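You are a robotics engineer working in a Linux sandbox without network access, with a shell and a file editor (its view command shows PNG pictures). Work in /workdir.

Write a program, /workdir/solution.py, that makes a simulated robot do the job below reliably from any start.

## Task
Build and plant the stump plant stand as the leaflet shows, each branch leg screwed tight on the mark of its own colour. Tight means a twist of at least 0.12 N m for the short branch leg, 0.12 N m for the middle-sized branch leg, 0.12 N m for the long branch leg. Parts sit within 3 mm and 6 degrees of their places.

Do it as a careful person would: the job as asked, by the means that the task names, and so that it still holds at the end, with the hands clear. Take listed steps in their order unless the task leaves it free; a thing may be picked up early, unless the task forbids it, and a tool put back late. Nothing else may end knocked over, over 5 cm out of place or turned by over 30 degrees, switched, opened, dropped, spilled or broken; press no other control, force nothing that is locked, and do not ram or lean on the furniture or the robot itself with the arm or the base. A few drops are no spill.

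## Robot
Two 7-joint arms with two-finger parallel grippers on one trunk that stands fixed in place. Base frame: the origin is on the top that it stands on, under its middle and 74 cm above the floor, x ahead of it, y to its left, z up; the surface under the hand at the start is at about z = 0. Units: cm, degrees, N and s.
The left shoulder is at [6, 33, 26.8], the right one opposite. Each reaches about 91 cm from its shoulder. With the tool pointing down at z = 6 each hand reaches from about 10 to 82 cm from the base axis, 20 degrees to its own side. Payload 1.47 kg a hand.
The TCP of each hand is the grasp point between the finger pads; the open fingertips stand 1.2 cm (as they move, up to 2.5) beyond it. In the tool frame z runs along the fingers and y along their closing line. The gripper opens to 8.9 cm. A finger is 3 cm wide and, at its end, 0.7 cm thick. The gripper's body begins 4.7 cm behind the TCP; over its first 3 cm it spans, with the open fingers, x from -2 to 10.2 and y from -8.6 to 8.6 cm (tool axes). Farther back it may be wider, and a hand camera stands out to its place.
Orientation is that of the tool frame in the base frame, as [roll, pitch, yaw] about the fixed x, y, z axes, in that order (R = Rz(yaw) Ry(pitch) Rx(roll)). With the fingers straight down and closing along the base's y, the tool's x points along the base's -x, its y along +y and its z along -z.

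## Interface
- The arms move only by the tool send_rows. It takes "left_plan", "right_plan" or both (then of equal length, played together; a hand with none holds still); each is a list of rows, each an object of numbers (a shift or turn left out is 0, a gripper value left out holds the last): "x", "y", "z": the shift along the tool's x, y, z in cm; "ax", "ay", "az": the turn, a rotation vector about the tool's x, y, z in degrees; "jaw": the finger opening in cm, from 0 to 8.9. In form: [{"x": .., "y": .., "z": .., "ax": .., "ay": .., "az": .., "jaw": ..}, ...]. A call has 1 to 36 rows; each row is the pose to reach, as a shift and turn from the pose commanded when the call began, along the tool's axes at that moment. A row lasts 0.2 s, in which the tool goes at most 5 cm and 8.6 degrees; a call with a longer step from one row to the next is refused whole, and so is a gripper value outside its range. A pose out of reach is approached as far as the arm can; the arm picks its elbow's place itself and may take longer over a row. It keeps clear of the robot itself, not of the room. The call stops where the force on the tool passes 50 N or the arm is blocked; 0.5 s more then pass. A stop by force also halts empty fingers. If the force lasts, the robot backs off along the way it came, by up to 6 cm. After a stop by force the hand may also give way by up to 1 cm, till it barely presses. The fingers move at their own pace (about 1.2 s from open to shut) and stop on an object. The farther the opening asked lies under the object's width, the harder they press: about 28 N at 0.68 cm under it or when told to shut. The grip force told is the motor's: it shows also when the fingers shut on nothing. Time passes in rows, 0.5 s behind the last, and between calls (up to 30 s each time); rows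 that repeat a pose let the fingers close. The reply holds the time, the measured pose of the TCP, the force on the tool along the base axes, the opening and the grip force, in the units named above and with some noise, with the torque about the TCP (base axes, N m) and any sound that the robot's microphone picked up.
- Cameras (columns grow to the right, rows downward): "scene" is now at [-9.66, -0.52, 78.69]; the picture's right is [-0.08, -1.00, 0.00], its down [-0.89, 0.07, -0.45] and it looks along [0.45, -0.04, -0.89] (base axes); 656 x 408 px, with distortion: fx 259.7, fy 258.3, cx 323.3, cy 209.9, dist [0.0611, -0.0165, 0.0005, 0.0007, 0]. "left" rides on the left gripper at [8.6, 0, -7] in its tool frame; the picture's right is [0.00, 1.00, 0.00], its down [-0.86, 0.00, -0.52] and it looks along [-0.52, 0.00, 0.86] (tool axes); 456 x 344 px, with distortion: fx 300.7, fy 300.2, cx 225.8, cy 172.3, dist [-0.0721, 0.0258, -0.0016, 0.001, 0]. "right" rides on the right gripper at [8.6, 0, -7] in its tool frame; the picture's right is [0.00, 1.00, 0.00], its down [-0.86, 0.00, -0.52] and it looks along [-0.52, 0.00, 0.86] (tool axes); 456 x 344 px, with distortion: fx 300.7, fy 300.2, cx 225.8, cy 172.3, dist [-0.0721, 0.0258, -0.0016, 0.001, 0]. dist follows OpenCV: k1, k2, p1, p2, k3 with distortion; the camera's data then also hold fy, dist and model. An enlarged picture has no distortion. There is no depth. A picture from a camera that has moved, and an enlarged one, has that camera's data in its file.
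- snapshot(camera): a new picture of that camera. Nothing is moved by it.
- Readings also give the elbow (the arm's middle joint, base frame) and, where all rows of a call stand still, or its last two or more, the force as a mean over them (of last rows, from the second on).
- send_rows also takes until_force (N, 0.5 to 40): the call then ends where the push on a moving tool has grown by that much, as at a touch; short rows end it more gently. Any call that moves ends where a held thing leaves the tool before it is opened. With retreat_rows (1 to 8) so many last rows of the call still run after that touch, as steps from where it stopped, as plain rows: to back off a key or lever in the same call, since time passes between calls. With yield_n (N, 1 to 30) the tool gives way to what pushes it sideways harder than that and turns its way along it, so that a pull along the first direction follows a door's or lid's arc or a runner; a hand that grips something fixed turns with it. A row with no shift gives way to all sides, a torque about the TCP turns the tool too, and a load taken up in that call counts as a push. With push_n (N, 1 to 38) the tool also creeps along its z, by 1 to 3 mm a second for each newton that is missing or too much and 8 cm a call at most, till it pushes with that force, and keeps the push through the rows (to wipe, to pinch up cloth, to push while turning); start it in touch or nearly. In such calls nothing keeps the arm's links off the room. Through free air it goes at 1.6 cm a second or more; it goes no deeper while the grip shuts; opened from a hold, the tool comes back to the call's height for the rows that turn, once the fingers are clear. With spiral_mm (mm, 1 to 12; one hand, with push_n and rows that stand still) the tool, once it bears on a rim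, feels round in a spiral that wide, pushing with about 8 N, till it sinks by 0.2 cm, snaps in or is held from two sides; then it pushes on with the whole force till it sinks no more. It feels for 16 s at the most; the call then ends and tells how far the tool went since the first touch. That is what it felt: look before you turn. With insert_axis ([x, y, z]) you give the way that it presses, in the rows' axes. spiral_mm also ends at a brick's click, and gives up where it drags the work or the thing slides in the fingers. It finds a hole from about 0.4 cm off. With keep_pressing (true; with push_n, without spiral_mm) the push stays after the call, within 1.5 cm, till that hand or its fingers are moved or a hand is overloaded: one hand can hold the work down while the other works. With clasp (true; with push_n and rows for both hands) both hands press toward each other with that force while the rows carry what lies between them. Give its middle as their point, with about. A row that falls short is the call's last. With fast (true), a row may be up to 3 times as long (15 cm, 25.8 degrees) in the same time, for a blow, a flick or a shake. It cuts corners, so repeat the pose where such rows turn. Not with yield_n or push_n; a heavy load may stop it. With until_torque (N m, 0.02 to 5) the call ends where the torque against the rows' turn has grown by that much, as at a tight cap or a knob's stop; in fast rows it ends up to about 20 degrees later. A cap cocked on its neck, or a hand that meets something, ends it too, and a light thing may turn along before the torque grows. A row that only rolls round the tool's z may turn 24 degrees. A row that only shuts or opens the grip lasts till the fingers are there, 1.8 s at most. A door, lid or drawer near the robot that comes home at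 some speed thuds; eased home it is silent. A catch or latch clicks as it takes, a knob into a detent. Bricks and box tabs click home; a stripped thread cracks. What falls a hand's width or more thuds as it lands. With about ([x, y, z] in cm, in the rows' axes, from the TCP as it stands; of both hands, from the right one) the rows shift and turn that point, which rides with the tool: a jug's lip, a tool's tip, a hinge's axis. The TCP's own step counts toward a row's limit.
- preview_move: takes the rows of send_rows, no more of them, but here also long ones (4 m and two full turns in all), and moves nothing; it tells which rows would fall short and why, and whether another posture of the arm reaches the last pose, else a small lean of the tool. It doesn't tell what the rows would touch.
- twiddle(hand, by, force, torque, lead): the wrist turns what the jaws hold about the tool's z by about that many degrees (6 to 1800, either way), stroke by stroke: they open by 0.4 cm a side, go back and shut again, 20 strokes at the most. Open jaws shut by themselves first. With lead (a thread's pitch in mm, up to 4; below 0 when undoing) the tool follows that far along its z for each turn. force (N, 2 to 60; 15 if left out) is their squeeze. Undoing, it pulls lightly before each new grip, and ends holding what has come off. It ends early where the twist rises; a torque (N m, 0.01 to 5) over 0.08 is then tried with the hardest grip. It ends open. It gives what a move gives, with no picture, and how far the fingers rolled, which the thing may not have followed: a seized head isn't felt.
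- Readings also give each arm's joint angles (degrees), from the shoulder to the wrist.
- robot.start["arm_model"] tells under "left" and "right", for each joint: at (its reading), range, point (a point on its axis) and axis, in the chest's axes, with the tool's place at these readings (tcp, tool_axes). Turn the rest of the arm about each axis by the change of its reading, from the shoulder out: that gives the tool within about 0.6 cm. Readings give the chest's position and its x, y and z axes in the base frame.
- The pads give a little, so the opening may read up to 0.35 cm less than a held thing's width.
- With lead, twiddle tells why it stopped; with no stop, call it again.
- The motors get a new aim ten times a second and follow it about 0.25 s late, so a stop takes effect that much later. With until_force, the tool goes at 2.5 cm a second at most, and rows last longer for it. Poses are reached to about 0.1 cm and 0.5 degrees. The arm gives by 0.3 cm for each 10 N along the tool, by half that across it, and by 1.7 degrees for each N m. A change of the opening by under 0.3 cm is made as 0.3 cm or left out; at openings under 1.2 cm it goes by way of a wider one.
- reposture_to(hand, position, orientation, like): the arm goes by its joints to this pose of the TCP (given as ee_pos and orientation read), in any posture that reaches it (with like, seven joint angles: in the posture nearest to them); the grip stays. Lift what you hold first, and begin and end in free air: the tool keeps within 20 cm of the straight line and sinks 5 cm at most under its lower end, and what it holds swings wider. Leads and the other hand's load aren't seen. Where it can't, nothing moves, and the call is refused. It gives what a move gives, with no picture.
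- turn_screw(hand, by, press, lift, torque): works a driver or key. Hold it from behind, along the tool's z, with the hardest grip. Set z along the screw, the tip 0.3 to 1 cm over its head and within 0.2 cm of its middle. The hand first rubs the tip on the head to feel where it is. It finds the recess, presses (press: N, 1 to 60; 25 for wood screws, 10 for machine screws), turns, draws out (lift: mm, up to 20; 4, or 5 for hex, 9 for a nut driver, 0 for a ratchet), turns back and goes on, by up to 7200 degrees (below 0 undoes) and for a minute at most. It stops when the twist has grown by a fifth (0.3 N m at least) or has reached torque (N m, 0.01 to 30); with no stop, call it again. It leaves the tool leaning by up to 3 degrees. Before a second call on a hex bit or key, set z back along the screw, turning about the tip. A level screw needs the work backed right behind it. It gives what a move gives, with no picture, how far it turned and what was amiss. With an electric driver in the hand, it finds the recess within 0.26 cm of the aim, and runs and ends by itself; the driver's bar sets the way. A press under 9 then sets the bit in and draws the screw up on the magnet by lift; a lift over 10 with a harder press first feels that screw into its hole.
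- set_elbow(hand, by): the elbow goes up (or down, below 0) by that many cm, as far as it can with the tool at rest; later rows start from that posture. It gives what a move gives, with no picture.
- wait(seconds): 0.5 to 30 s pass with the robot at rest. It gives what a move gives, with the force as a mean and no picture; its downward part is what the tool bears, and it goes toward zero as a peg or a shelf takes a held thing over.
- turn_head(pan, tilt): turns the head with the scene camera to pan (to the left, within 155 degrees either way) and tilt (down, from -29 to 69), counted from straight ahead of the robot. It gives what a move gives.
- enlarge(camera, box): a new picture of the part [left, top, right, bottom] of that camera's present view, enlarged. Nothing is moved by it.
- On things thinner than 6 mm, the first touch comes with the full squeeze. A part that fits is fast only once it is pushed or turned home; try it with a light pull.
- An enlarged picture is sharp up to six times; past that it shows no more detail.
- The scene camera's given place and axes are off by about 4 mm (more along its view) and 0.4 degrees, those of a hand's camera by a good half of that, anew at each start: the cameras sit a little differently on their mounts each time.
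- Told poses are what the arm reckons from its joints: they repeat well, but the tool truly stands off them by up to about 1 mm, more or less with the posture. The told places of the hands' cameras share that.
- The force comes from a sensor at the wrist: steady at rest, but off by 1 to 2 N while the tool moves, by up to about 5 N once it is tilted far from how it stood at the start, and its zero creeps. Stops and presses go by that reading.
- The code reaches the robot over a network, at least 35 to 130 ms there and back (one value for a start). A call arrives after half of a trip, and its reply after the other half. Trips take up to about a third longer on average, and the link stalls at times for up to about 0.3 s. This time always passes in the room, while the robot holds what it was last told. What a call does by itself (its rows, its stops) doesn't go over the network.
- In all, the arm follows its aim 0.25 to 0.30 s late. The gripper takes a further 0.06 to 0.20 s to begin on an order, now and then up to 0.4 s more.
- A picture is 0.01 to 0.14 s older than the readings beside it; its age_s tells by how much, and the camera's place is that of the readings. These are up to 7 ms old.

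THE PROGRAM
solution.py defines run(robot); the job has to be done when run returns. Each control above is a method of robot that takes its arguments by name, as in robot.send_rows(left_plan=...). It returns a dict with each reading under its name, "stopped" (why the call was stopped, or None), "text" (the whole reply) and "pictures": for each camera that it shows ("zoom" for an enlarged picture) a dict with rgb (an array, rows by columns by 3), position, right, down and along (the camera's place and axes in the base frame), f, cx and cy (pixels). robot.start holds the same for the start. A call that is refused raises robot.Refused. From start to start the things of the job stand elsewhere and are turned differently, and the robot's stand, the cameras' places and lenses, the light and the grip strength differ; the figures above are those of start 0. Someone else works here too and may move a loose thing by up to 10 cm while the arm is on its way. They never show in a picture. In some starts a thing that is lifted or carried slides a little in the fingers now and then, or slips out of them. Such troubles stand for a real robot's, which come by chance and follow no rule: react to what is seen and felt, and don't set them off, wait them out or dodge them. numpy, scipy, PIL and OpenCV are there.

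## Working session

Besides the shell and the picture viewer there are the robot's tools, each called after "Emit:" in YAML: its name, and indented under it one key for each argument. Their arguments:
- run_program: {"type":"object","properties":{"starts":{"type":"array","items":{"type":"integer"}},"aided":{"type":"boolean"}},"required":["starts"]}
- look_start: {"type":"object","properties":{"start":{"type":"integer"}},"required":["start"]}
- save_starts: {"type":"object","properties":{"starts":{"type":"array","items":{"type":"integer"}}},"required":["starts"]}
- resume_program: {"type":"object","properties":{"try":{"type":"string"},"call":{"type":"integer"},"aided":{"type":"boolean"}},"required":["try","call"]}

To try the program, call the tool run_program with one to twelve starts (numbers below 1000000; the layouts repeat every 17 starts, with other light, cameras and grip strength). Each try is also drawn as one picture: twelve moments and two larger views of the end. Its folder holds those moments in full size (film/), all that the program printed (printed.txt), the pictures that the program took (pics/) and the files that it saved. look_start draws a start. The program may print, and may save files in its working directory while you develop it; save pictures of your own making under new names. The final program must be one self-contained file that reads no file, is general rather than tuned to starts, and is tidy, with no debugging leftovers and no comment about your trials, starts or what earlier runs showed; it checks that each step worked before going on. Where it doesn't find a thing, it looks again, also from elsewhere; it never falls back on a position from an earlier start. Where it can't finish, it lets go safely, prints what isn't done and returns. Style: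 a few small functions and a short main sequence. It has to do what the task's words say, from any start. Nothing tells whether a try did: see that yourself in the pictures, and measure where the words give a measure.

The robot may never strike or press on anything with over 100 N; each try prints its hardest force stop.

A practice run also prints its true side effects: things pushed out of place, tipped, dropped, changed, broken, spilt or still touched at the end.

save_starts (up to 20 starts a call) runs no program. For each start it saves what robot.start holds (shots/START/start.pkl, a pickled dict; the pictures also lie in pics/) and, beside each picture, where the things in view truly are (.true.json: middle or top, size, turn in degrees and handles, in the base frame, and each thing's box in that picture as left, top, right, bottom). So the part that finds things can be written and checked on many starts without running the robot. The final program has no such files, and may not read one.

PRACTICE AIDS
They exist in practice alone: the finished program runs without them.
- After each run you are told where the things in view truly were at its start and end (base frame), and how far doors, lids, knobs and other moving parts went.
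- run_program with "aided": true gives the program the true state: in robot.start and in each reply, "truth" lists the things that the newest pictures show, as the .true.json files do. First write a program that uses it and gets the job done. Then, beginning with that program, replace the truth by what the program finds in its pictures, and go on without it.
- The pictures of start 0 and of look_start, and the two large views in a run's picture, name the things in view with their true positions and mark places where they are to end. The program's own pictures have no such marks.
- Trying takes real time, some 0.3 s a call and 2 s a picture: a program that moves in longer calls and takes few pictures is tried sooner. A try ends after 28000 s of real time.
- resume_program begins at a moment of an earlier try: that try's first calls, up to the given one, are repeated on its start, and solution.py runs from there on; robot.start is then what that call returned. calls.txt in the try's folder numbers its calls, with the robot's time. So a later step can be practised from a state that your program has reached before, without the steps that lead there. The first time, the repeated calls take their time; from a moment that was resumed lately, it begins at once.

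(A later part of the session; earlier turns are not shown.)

View /tmp/m0.png

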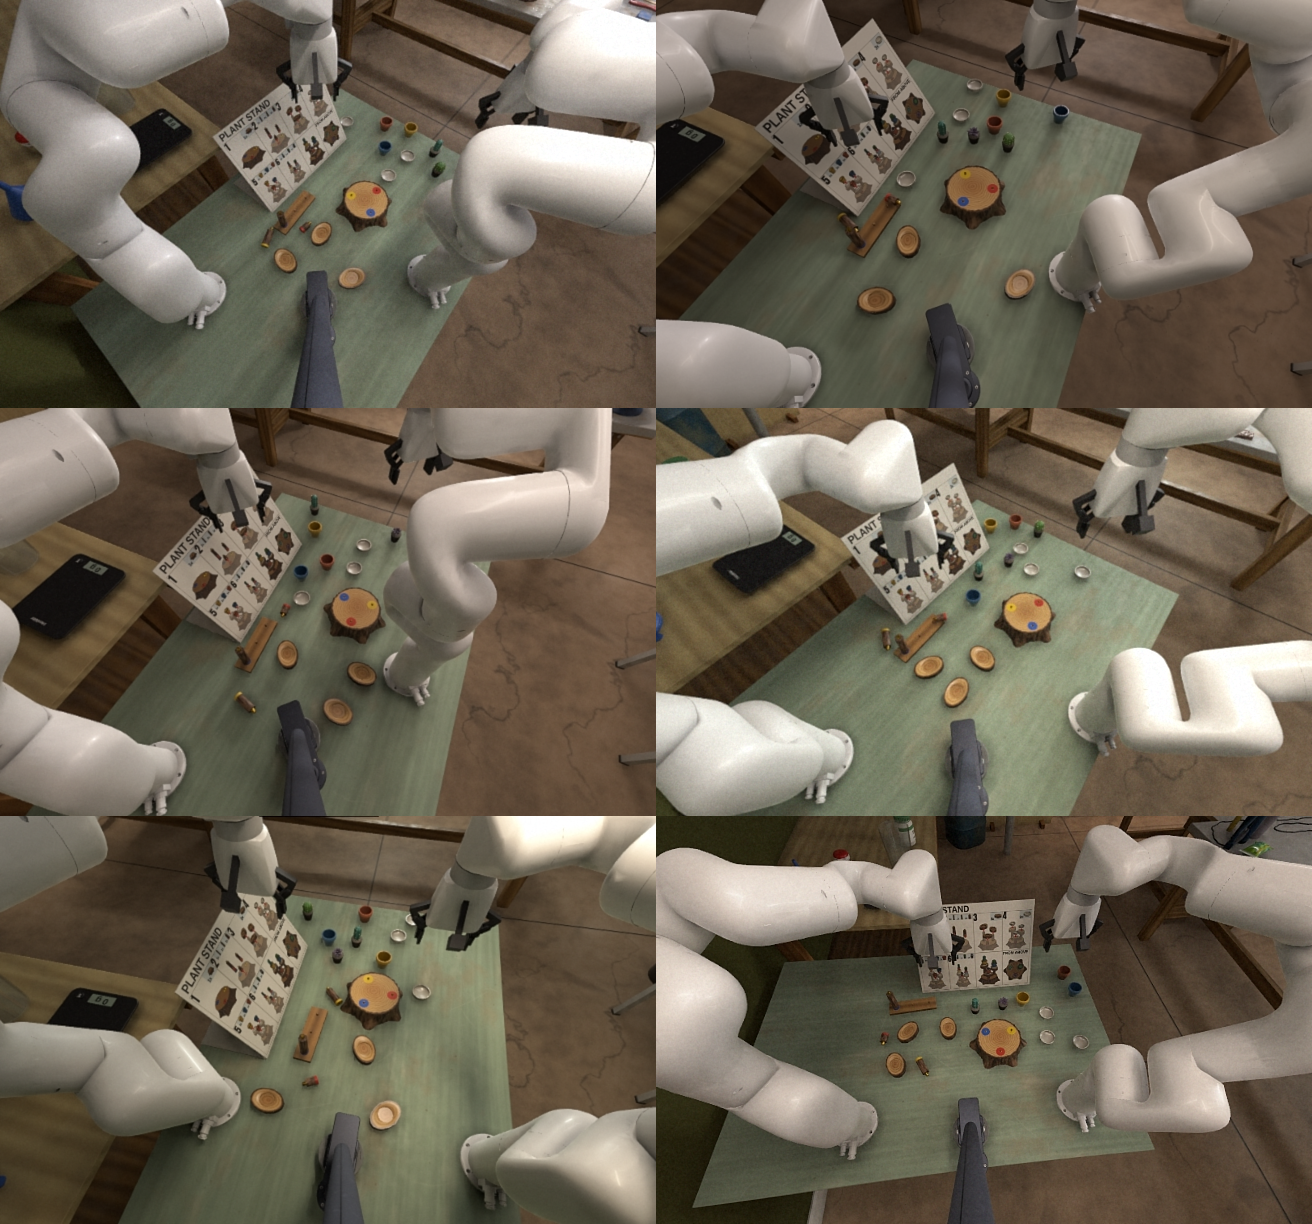

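```bash
cd /workdir; cat > solution.py <<'E'
import numpy as np
def run(robot):
    print(robot.start.keys())
    print([m for m in dir(robot) if not m.startswith('_')])
    r=robot.send_rows(left_plan=[{"y":4*i,"x":1.0*i,"z":-1.0*i} for i in range(1,9)])
    print(r['text'])
    print(r.keys(), r['pictures'].keys())
    for t in robot.start.get('truth',[]): print(t)
    for box in ([262,80,385,180],[262,85,325,135],[320,80,385,135],[262,130,325,180],[320,130,385,180],[305,190,385,260],[215,170,305,270],[300,140,440,240]):
        r=robot.enlarge(camera='scene',box=box)
        p=r['pictures']['zoom']
        print(r['text'],{k:(v if k!='rgb' else v.shape) for k,v in p.items()})
E
```

```text
(no output)
```

Emit:
run_program:
  starts: [5]
  aided: true

```text
start 5: the program ran to its end; ended at 3 s after 9 calls; force stops 0; side effects: none; picture: runs/003_start5/film.png
truly, at the start (base frame, cm): stump foot middle [27.3, -11.8, 2.9], turned -93.0 degrees; log slice middle [34.8, 5.1, 1.0], turned 6.0 degrees; pot saucer middle [27.7, -28.9, 0.8], turned 15.0 degrees; orange thumb pot middle [54.8, -41.6, 2.1], turned 70.0 degrees; rosette succulent middle [42.4, -15.5, 2.9], turned -64.0 degrees; log slice middle [22.9, 22.5, 1.0], turned 17.0 degrees; pot saucer middle [24.8, -39.8, 0.8], turned -132.0 degrees; blue thumb pot middle [46.2, -43.4, 2.1], turned 159.0 degrees; log slice middle [34.6, 19.0, 1.0], turned -40.0 degrees; pot saucer middle [37.7, -31.0, 0.8], turned -78.0 degrees; yellow thumb pot middle [43.6, -23.0, 2.1], turned 123.0 degrees; column cactus middle [41.6, -5.2, 4.0], turned 16.0 degrees; short branch leg middle [32.6, 27.1, 1.1], turned 172.0 degrees; middle-sized branch leg middle [21.0, 13.8, 1.1], turned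 -154.0 degrees; long branch leg middle [45.6, 23.7, 5.9], turned -86.0 degrees; plant stand leaflet middle [61.6, -6.8, 13.3], turned -90.0 degrees
truly, at the end (base frame, cm): stump foot middle [27.3, -11.8, 2.9], turned -93.0 degrees; log slice middle [34.8, 5.1, 1.0], turned 6.0 degrees; pot saucer middle [27.7, -28.9, 0.8], turned 15.0 degrees; orange thumb pot middle [54.8, -41.6, 2.1], turned 70.0 degrees; rosette succulent middle [42.4, -15.5, 2.9], turned -64.0 degrees; log slice middle [22.9, 22.5, 1.0], turned 17.0 degrees; pot saucer middle [24.8, -39.8, 0.8], turned -132.0 degrees; blue thumb pot middle [46.2, -43.4, 2.1], turned 159.0 degrees; log slice middle [34.6, 19.0, 1.0], turned -40.0 degrees; pot saucer middle [37.7, -31.0, 0.8], turned -78.0 degrees; yellow thumb pot middle [43.6, -23.0, 2.1], turned 123.0 degrees; column cactus middle [41.6, -5.2, 4.0], turned 16.0 degrees; short branch leg middle [32.6, 27.1, 1.1], turned 172.0 degrees; middle-sized branch leg middle [21.0, 13.8, 1.1], turned -154.0 degrees; long branch leg middle [45.6, 23.7, 5.9], turned -86.0 degrees; plant stand leaflet middle [61.6, -6.8, 13.3], turned -90.0 degrees
[61.6, -6.8, 13.3], 'size': [42.0, 19.3, 26.5], 'yaw': -90.0, 'tilt': 0, 'foot_top_z': [0.0, 26.5]}
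4.16 times; it has an f, cx and cy of its own {'position': array([-9.34, -0.72, 79.01]), 'right': array([-0.1073, -0.9942,  0.    ]), 'down': array([-0.8638,  0.0932, -0.4951]), 'along': array([ 0.4923, -0.0531, -0.8688]), 'f': 1048.6, 'cx': 327.3, 'cy': 536.2, 'age_s': 0.091, 'rgb': (412, 656, 3)}
8.35 times; it has an f, cx and cy of its own {'position': array([-9.34, -0.72, 79.01]), 'right': array([-0.1073, -0.9942,  0.    ]), 'down': array([-0.8638,  0.0932, -0.4951]), 'along': array([ 0.4923, -0.0531, -0.8688]), 'f': 2104.2, 'cx': 575.1, 'cy': 1035.7, 'age_s': 0.074, 'rgb': (412, 656, 3)}
7.61 times; it has an f, cx and cy of its own {'position': array([-9.34, -0.72, 79.01]), 'right': array([-0.1073, -0.9942,  0.    ]), 'down': array([-0.8638,  0.0932, -0.4951]), 'along': array([ 0.4923, -0.0531, -0.8688]), 'f': 1916.3, 'cx': 107.7, 'cy': 979.9, 'age_s': 0.091, 'rgb': (412, 656, 3)}
8.23 times; it has an f, cx and cy of its own {'position': array([-9.34, -0.72, 79.01]), 'right': array([-0.1073, -0.9942,  0.    ]), 'down': array([-0.8638,  0.0932, -0.4951]), 'along': array([ 0.4923, -0.0531, -0.8688]), 'f': 2073.6, 'cx': 572.5, 'cy': 658.1, 'age_s': 0.084, 'rgb': (412, 656, 3)}
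8.23 times; it has an f, cx and cy of its own {'position': array([-9.34, -0.72, 79.01]), 'right': array([-0.1073, -0.9942,  0.    ]), 'down': array([-0.8638,  0.0932, -0.4951]), 'along': array([ 0.4923, -0.0531, -0.8688]), 'f': 2073.6, 'cx': 88.7, 'cy': 658.1, 'age_s': 0.101, 'rgb': (412, 656, 3)}
5.86 times; it has an f, cx and cy of its own {'position': array([-9.34, -0.72, 79.01]), 'right': array([-0.1073, -0.9942,  0.    ]), 'down': array([-0.8638,  0.0932, -0.4951]), 'along': array([ 0.4923, -0.0531, -0.8688]), 'f': 1476.8, 'cx': 201.4, 'cy': 117.0, 'age_s': 0.084, 'rgb': (412, 656, 3)}
4.10 times; it has an f, cx and cy of its own {'position': array([-9.34, -0.72, 79.01]), 'right': array([-0.1073, -0.9942,  0.    ]), 'down': array([-0.8638,  0.0932, -0.4951]), 'along': array([ 0.4923, -0.0531, -0.8688]), 'f': 1033.5, 'cx': 585.4, 'cy': 164.4, 'age_s': 0.068, 'rgb': (412, 656, 3)}
4.11 times; it has an f, cx and cy of its own {'position': array([-9.34, -0.72, 79.01]), 'right': array([-0.1073, -0.9942,  0.    ]), 'down': array([-0.8638,  0.0932, -0.4951]), 'along': array([ 0.4923, -0.0531, -0.8688]), 'f': 1035.1, 'cx': 139.0, 'cy': 287.5, 'age_s': 0.084, 'rgb': (412, 656, 3)}
```

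```bash
cd /workdir; ls -R runs/003_start5; head -c 3500 runs/003_start5/printed.txt; cat runs/003_start5/calls.txt
```

```text
runs/003_start5:
calls.txt
film
film.png
pics
printed.txt
solution.py

runs/003_start5/film:
00_0s.png
01_0s.png
02_0s.png
03_0s.png
04_0s.png
05_0s.png
06_3s.png
07_3s.png
08_3s.png
09_3s.png
10_3s.png
11_3s.png

runs/003_start5/pics:
000_left.json
000_left.png
000_right.json
000_right.png
000_scene.json
000_scene.png
002_zoom.json
002_zoom.png
003_zoom.json
003_zoom.png
004_zoom.json
004_zoom.png
005_zoom.json
005_zoom.png
006_zoom.json
006_zoom.png
007_zoom.json
007_zoom.png
008_zoom.json
008_zoom.png
009_zoom.json
009_zoom.png
dict_keys(['stopped', 'text', 'time_s', 'left_ee_pos', 'left_orientation', 'left_ft_force', 'left_ft_torque', 'left_grip_width', 'left_grip_force', 'left_joint angles', 'left_elbow', 'right_ee_pos', 'right_orientation', 'right_ft_force', 'right_ft_torque', 'right_grip_width', 'right_grip_force', 'right_joint angles', 'right_elbow', 'chest position', 'chest axes', 'head pan, tilt', 'truth', 'pictures', 'arm_model'])
['Refused', 'start']
time_s: 2.9
left_ee_pos: [37.92, 37.73, 31.45]
left_orientation: [-180.0, 0.0, -180.0]
left_ft_force: [0.0, -0.1, 0.0]
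left_ft_torque: [0.01, 0.0, 0.0]
left_grip_width: 8.87
left_grip_force: 0.2
left_joint angles: [22.1, -33.9, -22.9, 130.6, -12.7, 81.3, -175.3]
left_elbow: [-4.7, 39.48, 53.81]
right_ee_pos: [45.6, -31.73, 26.13]
right_orientation: [180.0, 0.0, 179.9]
right_ft_force: [0.3, -0.1, 0.0]
right_ft_torque: [0.01, 0.04, 0.0]
right_grip_width: 8.87
right_grip_force: 0.0
right_joint angles: [71.5, -32.9, -57.7, 125.7, -28.4, 75.3, -153.6]
right_elbow: [5.9, -47.3, 52.89]
left joints allow a turn about the tool's z of: [70.0, -360.0]
chest position: [0.01, -0.0, 26.8]
chest axes: [[1.0, 0.0, 0.0], [0.0, 1.0, 0.0], [0.0, 0.0, 1.0]]
head pan, tilt: [-6.2, 60.3]
dict_keys(['stopped', 'text', 'time_s', 'left_ee_pos', 'left_orientation', 'left_ft_force', 'left_ft_torque', 'left_grip_width', 'left_grip_force', 'left_joint angles', 'left_elbow', 'right_ee_pos', 'right_orientation', 'right_ft_force', 'right_ft_torque', 'right_grip_width', 'right_grip_force', 'right_joint angles', 'right_elbow', "left joints allow a turn about the tool's z of", 'chest position', 'chest axes', 'head pan, tilt', 'truth', 'pictures']) dict_keys([])
{'name': 'stump foot', 'centre': [27.3, -11.8, 2.9], 'size': [20.0, 18.0, 5.8], 'yaw': -93.0, 'tilt': 0, 'foot_top_z': [0.0, 5.8]}
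{'name': 'log slice', 'centre': [34.8, 5.1, 1.0], 'size': [8.4, 5.8, 2.0], 'yaw': 6.0, 'tilt': 0, 'foot_top_z': [0.0, 2.0]}
{'name': 'pot saucer', 'centre': [27.7, -28.9, 0.8], 'size': [5.2, 5.2, 1.6], 'yaw': 15.0, 'tilt': 0, 'foot_top_z': [0.0, 1.6]}
{'name': 'orange thumb pot', 'centre': [54.8, -41.6, 2.1], 'size': [4.8, 4.8, 4.1], 'yaw': 70.0, 'tilt': 0, 'foot_top_z': [0.0, 4.1]}
{'name': 'rosette succulent', 'centre': [42.4, -15.5, 2.9], 'size': [3.8, 3.8, 5.8], 'yaw': -64.0, 'tilt': 0, 'foot_top_z': [0.0, 5.8]}
{'name': 'log slice', 'centre': [22.9, 22.5, 1.0], 'size': [8.4, 5.8, 2.0], 'yaw': 17.0, 'tilt': 0, 'foot_top_z': [0.0, 2.0]}
{'name': 'pot saucer', 'centre': [24.8, -39.8, 0.8], 'size': [5.2, 5.2, 1.6], 'yaw': -132.0, 'tilt': 0, 'foot_top_z': [0.0, 1.6]}
{'name': 'blue thumb pot', 'centre': [46.2, -43.4, 2.1], 'size': [4.8, 4.8, 4.1], 'yaw': 159.0, 'tilt': 0, 'foot_top_z': [0.0, 4.1]}
{'name': 'log slice', 'centre': [34.6, 19.0, 1.0], 'size': [8.4, 5.8, 2.0], 'yaw': -40.0, 'tilt': 0, 'foot_top_z': [0.0, 2.0]}
{'name': 'pot saucer', 'centre': [37.7, -31.0, 0.8], 'size': [5.2, 5.2, 1.6], 'yaw': -78.0, 'tilt': 0, 'foot_top_z': [0.0, 1.6]}
{'name': 'yellow thumb pot', 'centre': [43.6, -23.0, 2.1], 'size': [4.8, 4.8, 4.1], 'yaw': 123.0, 'tilt': 0, 'foot_top_z': [0.0, 4.1]}
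{'name': 'column cactus', 'centre': [41.6, -5.2, 4.0], 'size': [3.7, 3.7, 8.0], 'yaw': 16.0, 'tilt': 0, 'foot_top_z': [0.0, 8.0]}
{'name': 'short branch leg', 'centre': [32.6, 27.1, 1.1], 'size': [2.2, 2.2, 4.1], 'yaw': 172.0, 'tilt': 90, 'foot_top_z': [0.0, 2.2]}
{'name': 'middle-sized branch leg', 'centre': [21.0, 13.8, 1.1], 'size': [2.2, 2.2, 6.7], 'yaw': -154.0, 'tilt': 901 2.9 s send_rows
2 3.0 s enlarge
3 3.0 s enlarge
4 3.1 s enlarge
5 3.1 s enlarge
6 3.2 s enlarge
7 3.2 s enlarge
8 3.3 s enlarge
9 3.3 s enlarge
```

View /workdir/runs/003_start5/film.png

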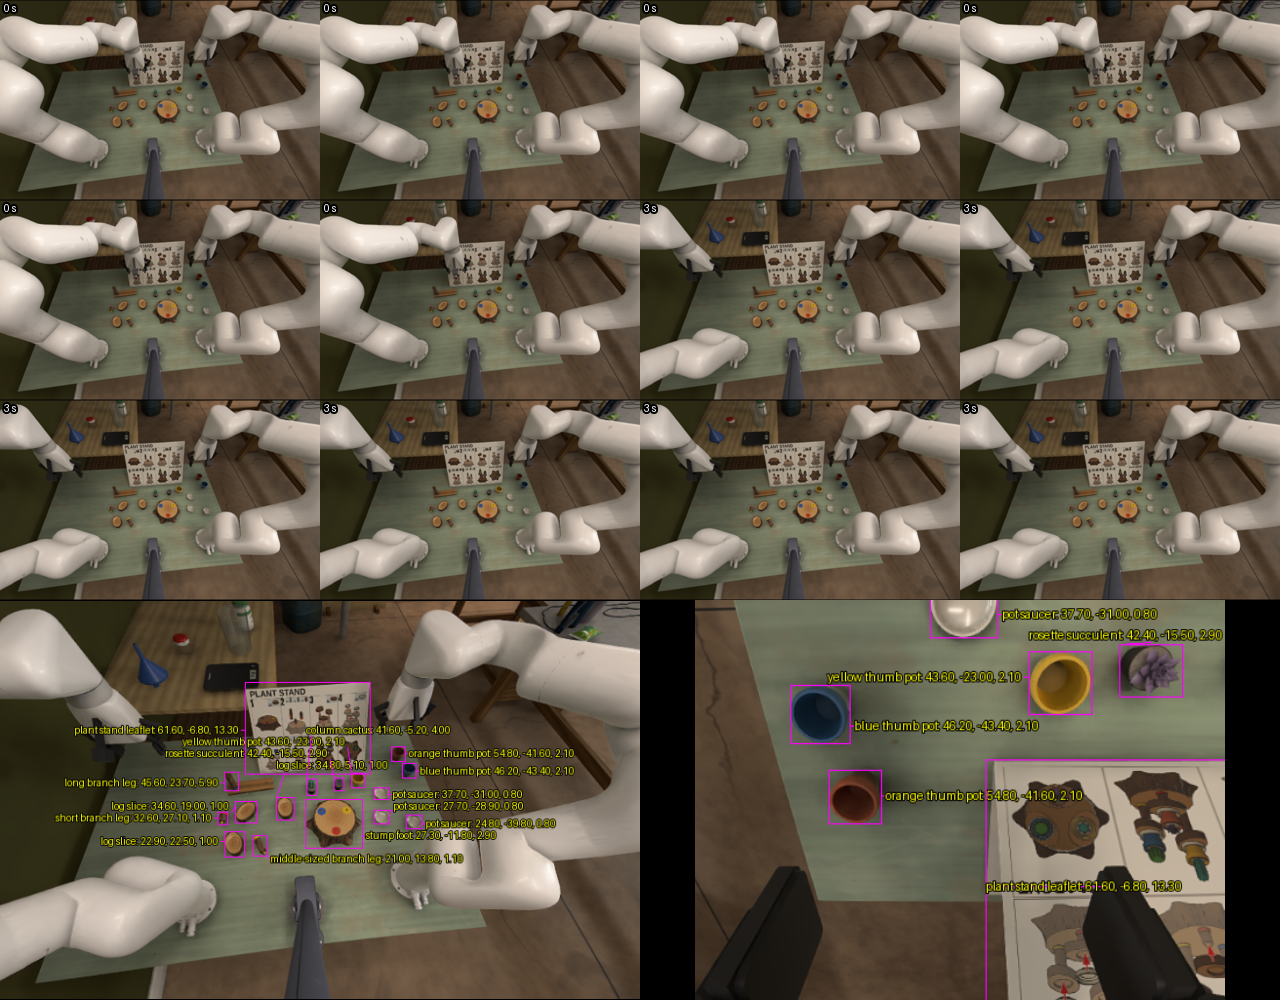

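```bash
cd /workdir/runs/003_start5/pics; python3 -c "
from PIL import Image
import numpy as np
a=[np.array(Image.open(f'00{i}_zoom.png').convert('RGB')) for i in range(2,10)]
Image.fromarray(np.vstack([np.hstack(a[1:3]),np.hstack(a[3:5])])).save('/tmp/l.png')
Image.fromarray(np.vstack([np.hstack([a[0],a[5]]),np.hstack(a[6:8])])).save('/tmp/l2.png')
"
```

```text
(no output)
```

View /tmp/l.png

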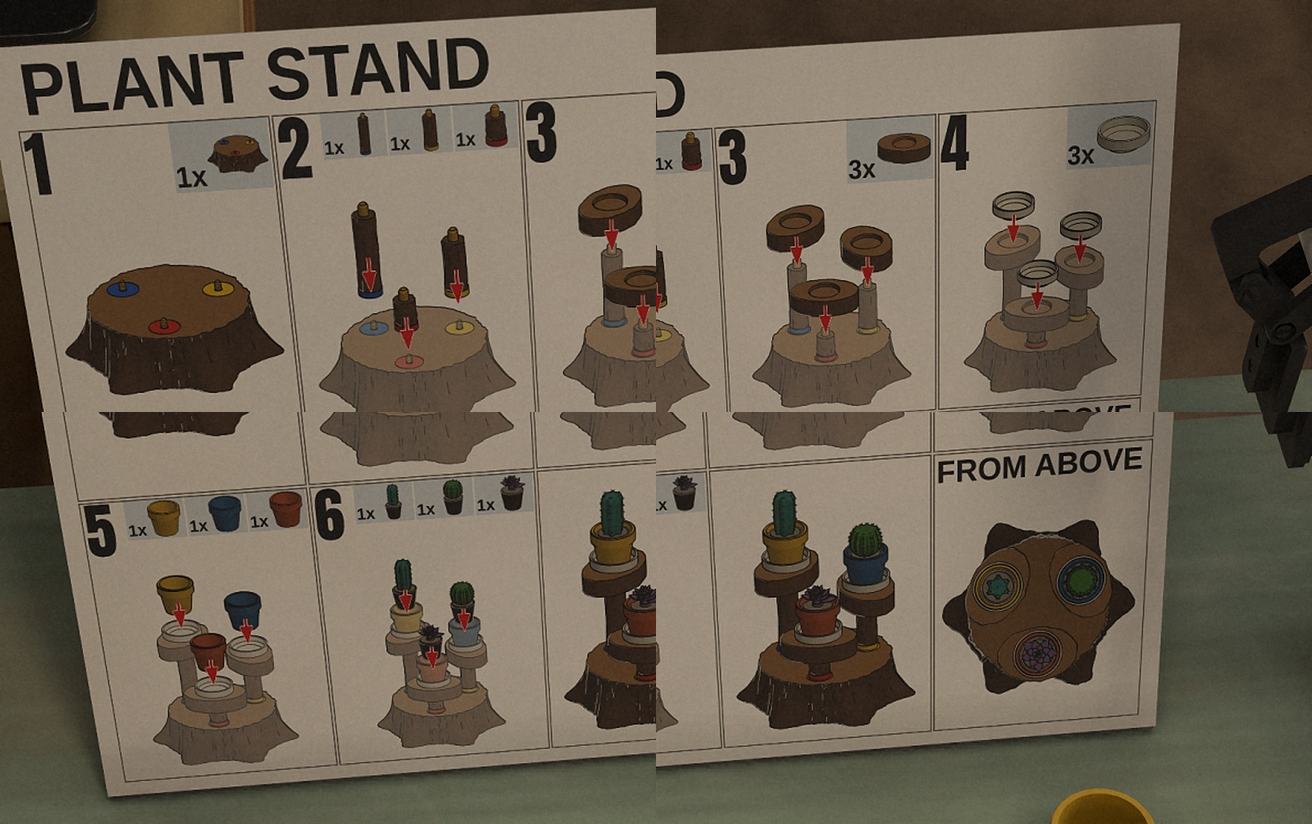

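View /tmp/l2.png

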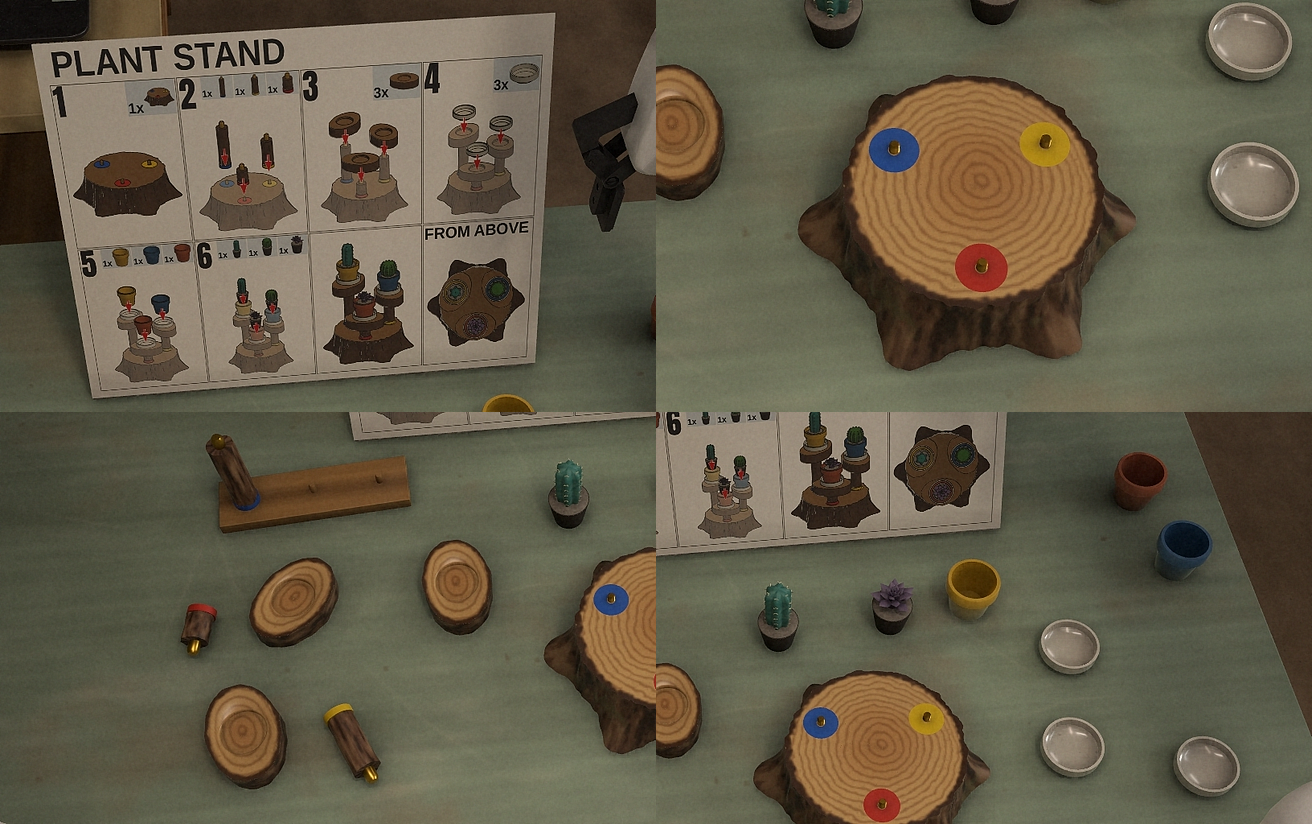

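View /tmp/m1.png

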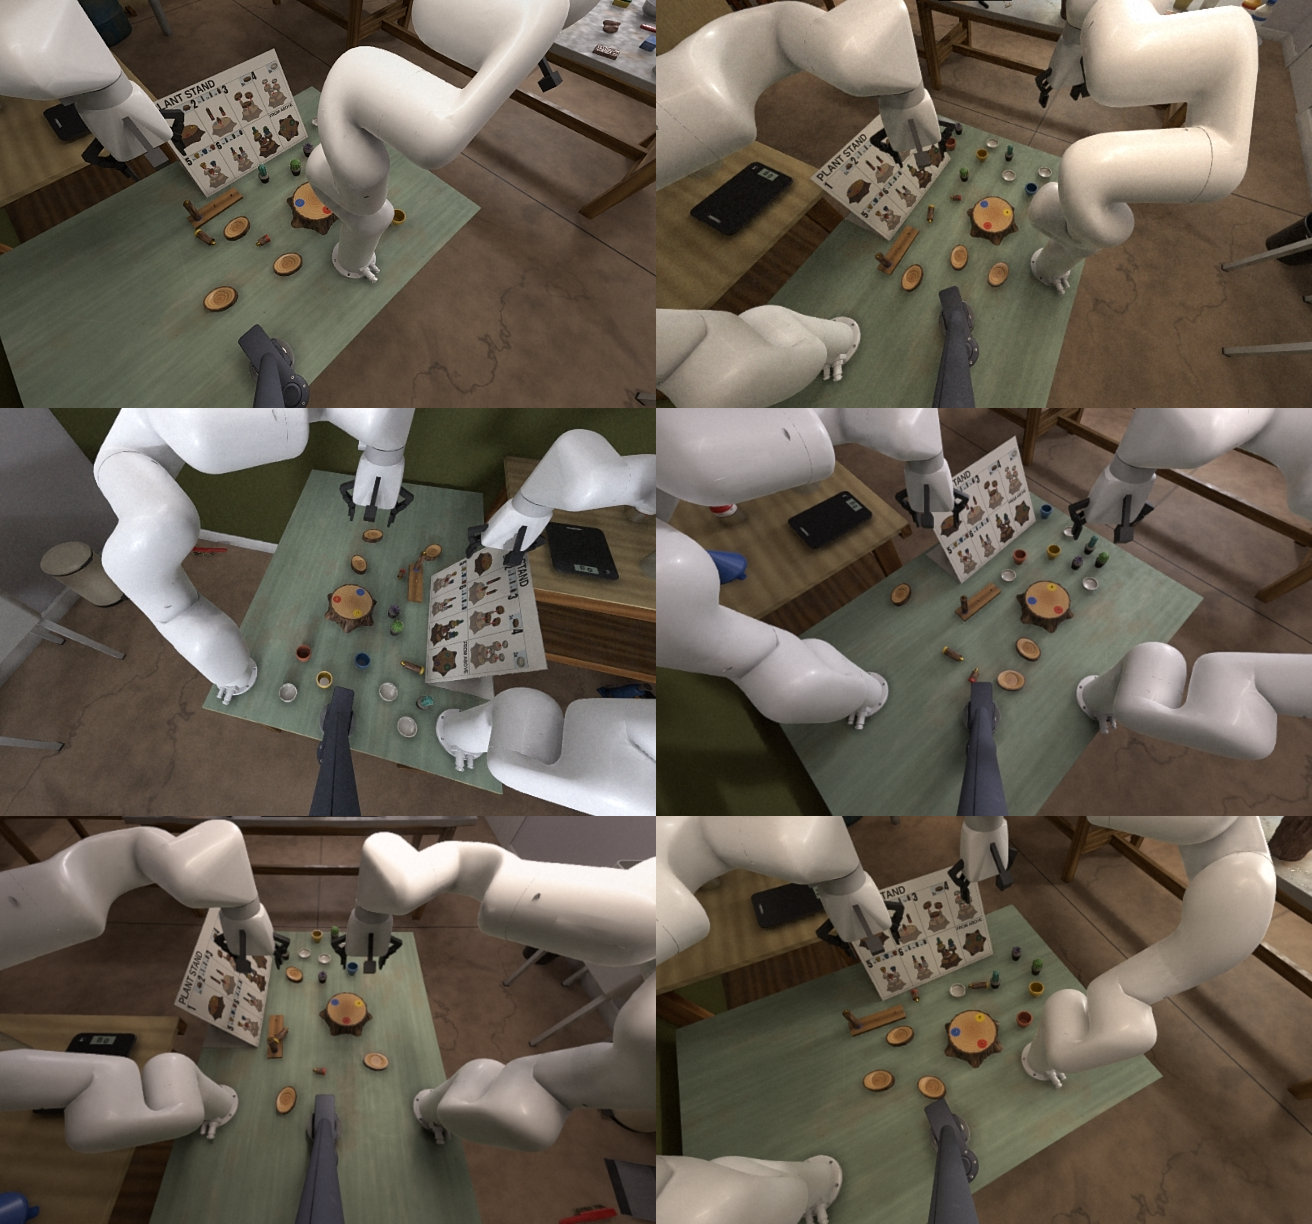

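View /tmp/m2.png

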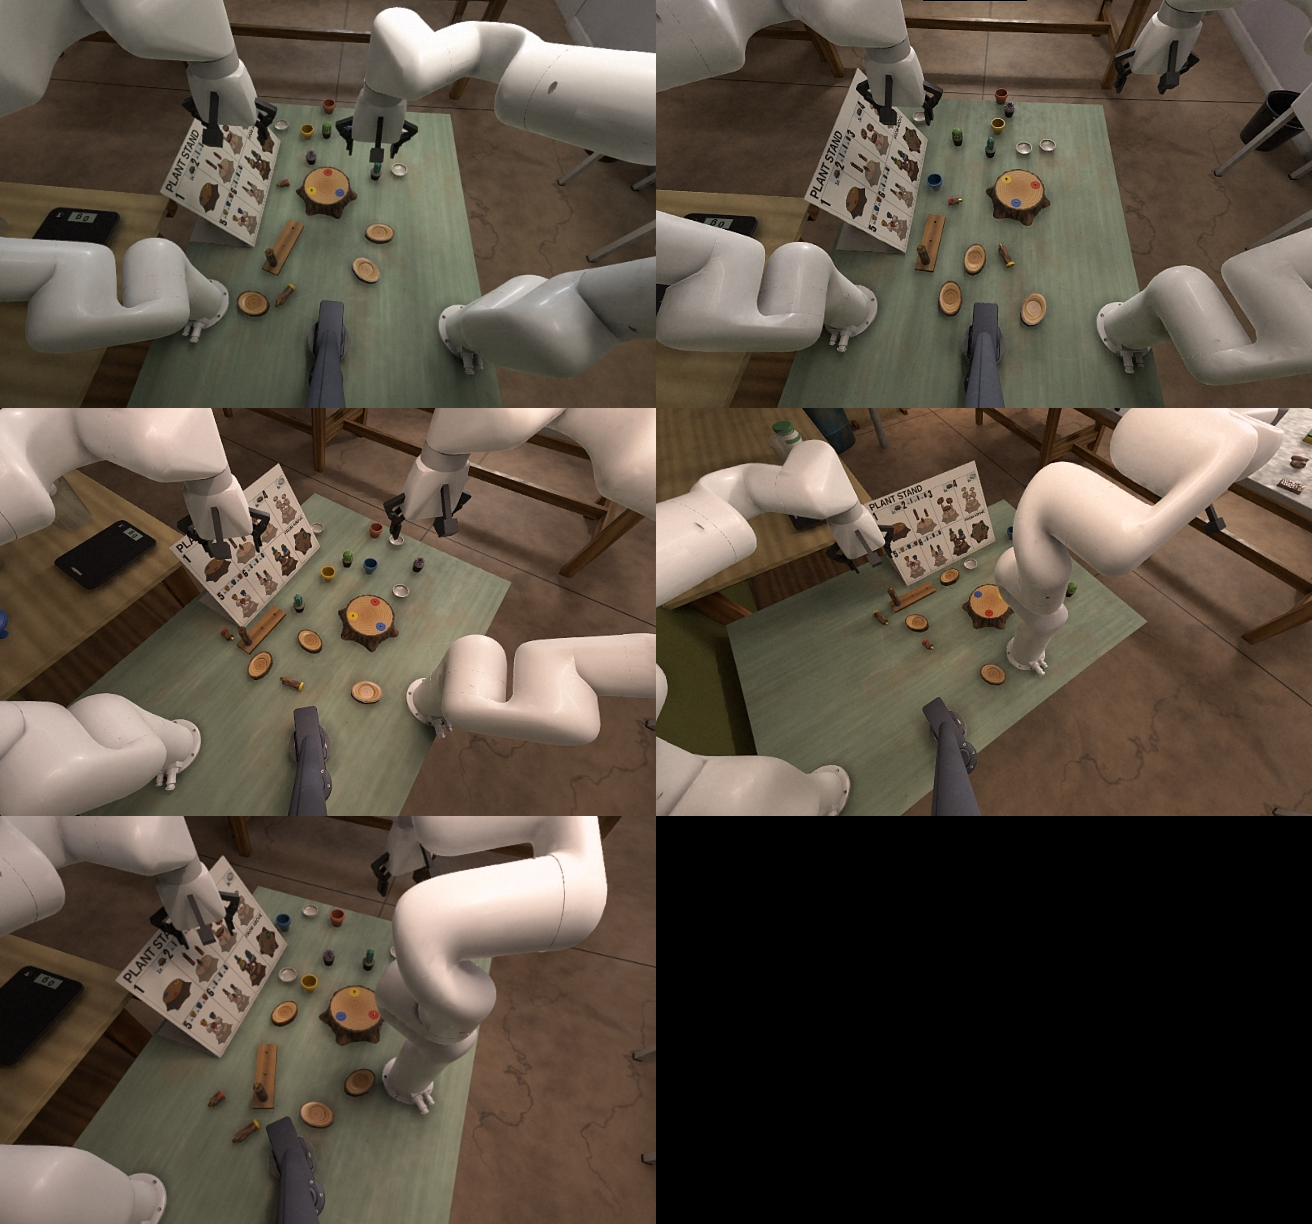

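```bash
mkdir -p /workdir/dev; cd /workdir; cat > dev/base0.py <<'E'
import numpy as np, time, pickle
from scipy.spatial.transform import Rotation as Rot
def unit(v): v=np.asarray(v,float); return v/np.linalg.norm(v)
def down(yaw, tilt=0):
    "tool x (camera side) points along yaw; tilt>0 leans the fingers away from the camera side"
    return Rot.from_euler('z',yaw+180,degrees=True).as_matrix()@np.diag([-1.,1,-1])@Rot.from_euler('y',-tilt,degrees=True).as_matrix()
class B:
    def __init__(s,robot):
        s.robot=robot; s.r=dict(robot.start); s.log=[]
    def call(s,name,**kw):
        r=getattr(s.robot,name)(**kw); s.r.update(r); 
        if r.get('stopped'): print('  stopped',name,r['stopped'])
        return r
    def pose(s,h):
        return np.array(s.r[h+'_ee_pos']),Rot.from_euler('xyz',s.r[h+'_orientation'],degrees=True).as_matrix()
    def rows(s,h,p,R,step=4.5,astep=8,jaw=None):
        p0,R0=s.pose(h)
        if R is None: R=R0
        d=R0.T@(np.array(p,float)-p0); a=Rot.from_matrix(R0.T@R).as_rotvec(degrees=True)
        n=int(max(1,np.ceil(np.linalg.norm(d)/step),np.ceil(np.linalg.norm(a)/astep)))
        out=[]
        for i in range(1,n+1):
            row=dict(zip(('x','y','z','ax','ay','az'),map(float,np.r_[d,a]*i/n)))
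            if jaw is not None: row['jaw']=jaw
            out.append(row)
        return out
    def move(s,h,p,R=None,step=4.5,astep=8,jaw=None,**kw):
        while True:
            rows=s.rows(h,p,R,step,astep,jaw)
            r=s.call('send_rows',**{h+'_plan':rows[:36]},**kw)
            if len(rows)<=36 or r['stopped']: return r
    def shift(s,h,d,**kw): return s.move(h,s.pose(h)[0]+d,None,**kw)
    def jaw(s,h,w): return s.call('send_rows',**{h+'_plan':[{'jaw':w}]})
    def repost(s,h,p,R,like=None):
        kw={} if like is None else {'like':list(map(float,like))}
        return s.call('reposture_to',hand=h,position=list(map(float,p)),orientation=list(map(float,Rot.from_matrix(R).as_euler('xyz',degrees=True))),**kw)
    def snap(s,c): return s.call('snapshot',camera=c)['pictures'][c]
    def zoom(s,c,box): return s.call('enlarge',camera=c,box=[float(b) for b in box])['pictures']['zoom']
    def show(s,h,tag=''):
        r=s.r; print(tag,'t',r['time_s'],r[h+'_ee_pos'],r[h+'_orientation'],'F',r[h+'_ft_force'],'T',r[h+'_ft_torque'],'w',r[h+'_grip_width'],r[h+'_grip_force'],'q',r[h+'_joint angles'])
    def truth(s,name): return [t for t in s.r['truth'] if name in t['name']]
def project(pic,P):
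    d=np.asarray(P,float)-pic['position']; z=d@pic['along']; x=d@pic['right']/z; y=d@pic['down']/z
    if 'dist' in pic:
        k1,k2,p1,p2,k3=pic['dist']; r2=x*x+y*y; g=1+k1*r2+k2*r2*r2+k3*r2**3
        x,y=x*g+2*p1*x*y+p2*(r2+2*x*x), y*g+p1*(r2+2*y*y)+2*p2*x*y
    return np.stack([pic['f']*x+pic['cx'],pic.get('fy',pic['f'])*y+pic['cy']],-1)
def extra(r):
    return [l for l in r['text'].split('\n') if not any(l.startswith(k) for k in ('left_','right_','chest','head','time_s'))]
E
cat dev/base0.py > solution.py; cat >> solution.py <<'E'
def run(robot):
    b=B(robot); t0=time.time()
    for h in ('left','right'):
        p,R=b.pose(h); b.move(h,[p[0],p[1],42],R)
    for h,sg in (('left',1),('right',-1)):
        try:
            r=b.repost(h,[10,sg*70,45],down(-sg*90)); b.show(h); print(extra(r))
        except robot.Refused as e: print('refused',e)
    b.call('turn_head',pan=b.r['head pan, tilt'][0],tilt=b.r['head pan, tilt'][1])
    pic=b.snap('scene')
    for t in b.r['truth']: print(t)
    lf=b.truth('leaflet')
    if lf:
        c=np.array(lf[0]['centre']); a=np.radians(lf[0]['yaw']); n=np.array([-np.sin(a),np.cos(a),0])
        u=project(pic,c); b.zoom('scene',[u[0]-75,u[1]-60,u[0]+75,u[1]+60])
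        P=c+n*12; P[2]=40
        yaw=np.degrees(np.arctan2(P[1]-33,P[0]-6))
        try:
            b.repost('left',P,down(yaw)); b.show('left')
        except robot.Refused as e:
            print('refused',e)
            b.repost('left',P-n*8,down(yaw+180)); b.show('left')
        b.snap('left')
        for t in b.r['truth']: print(t)
    print('real',time.time()-t0)
E
```

```text
(no output)
```

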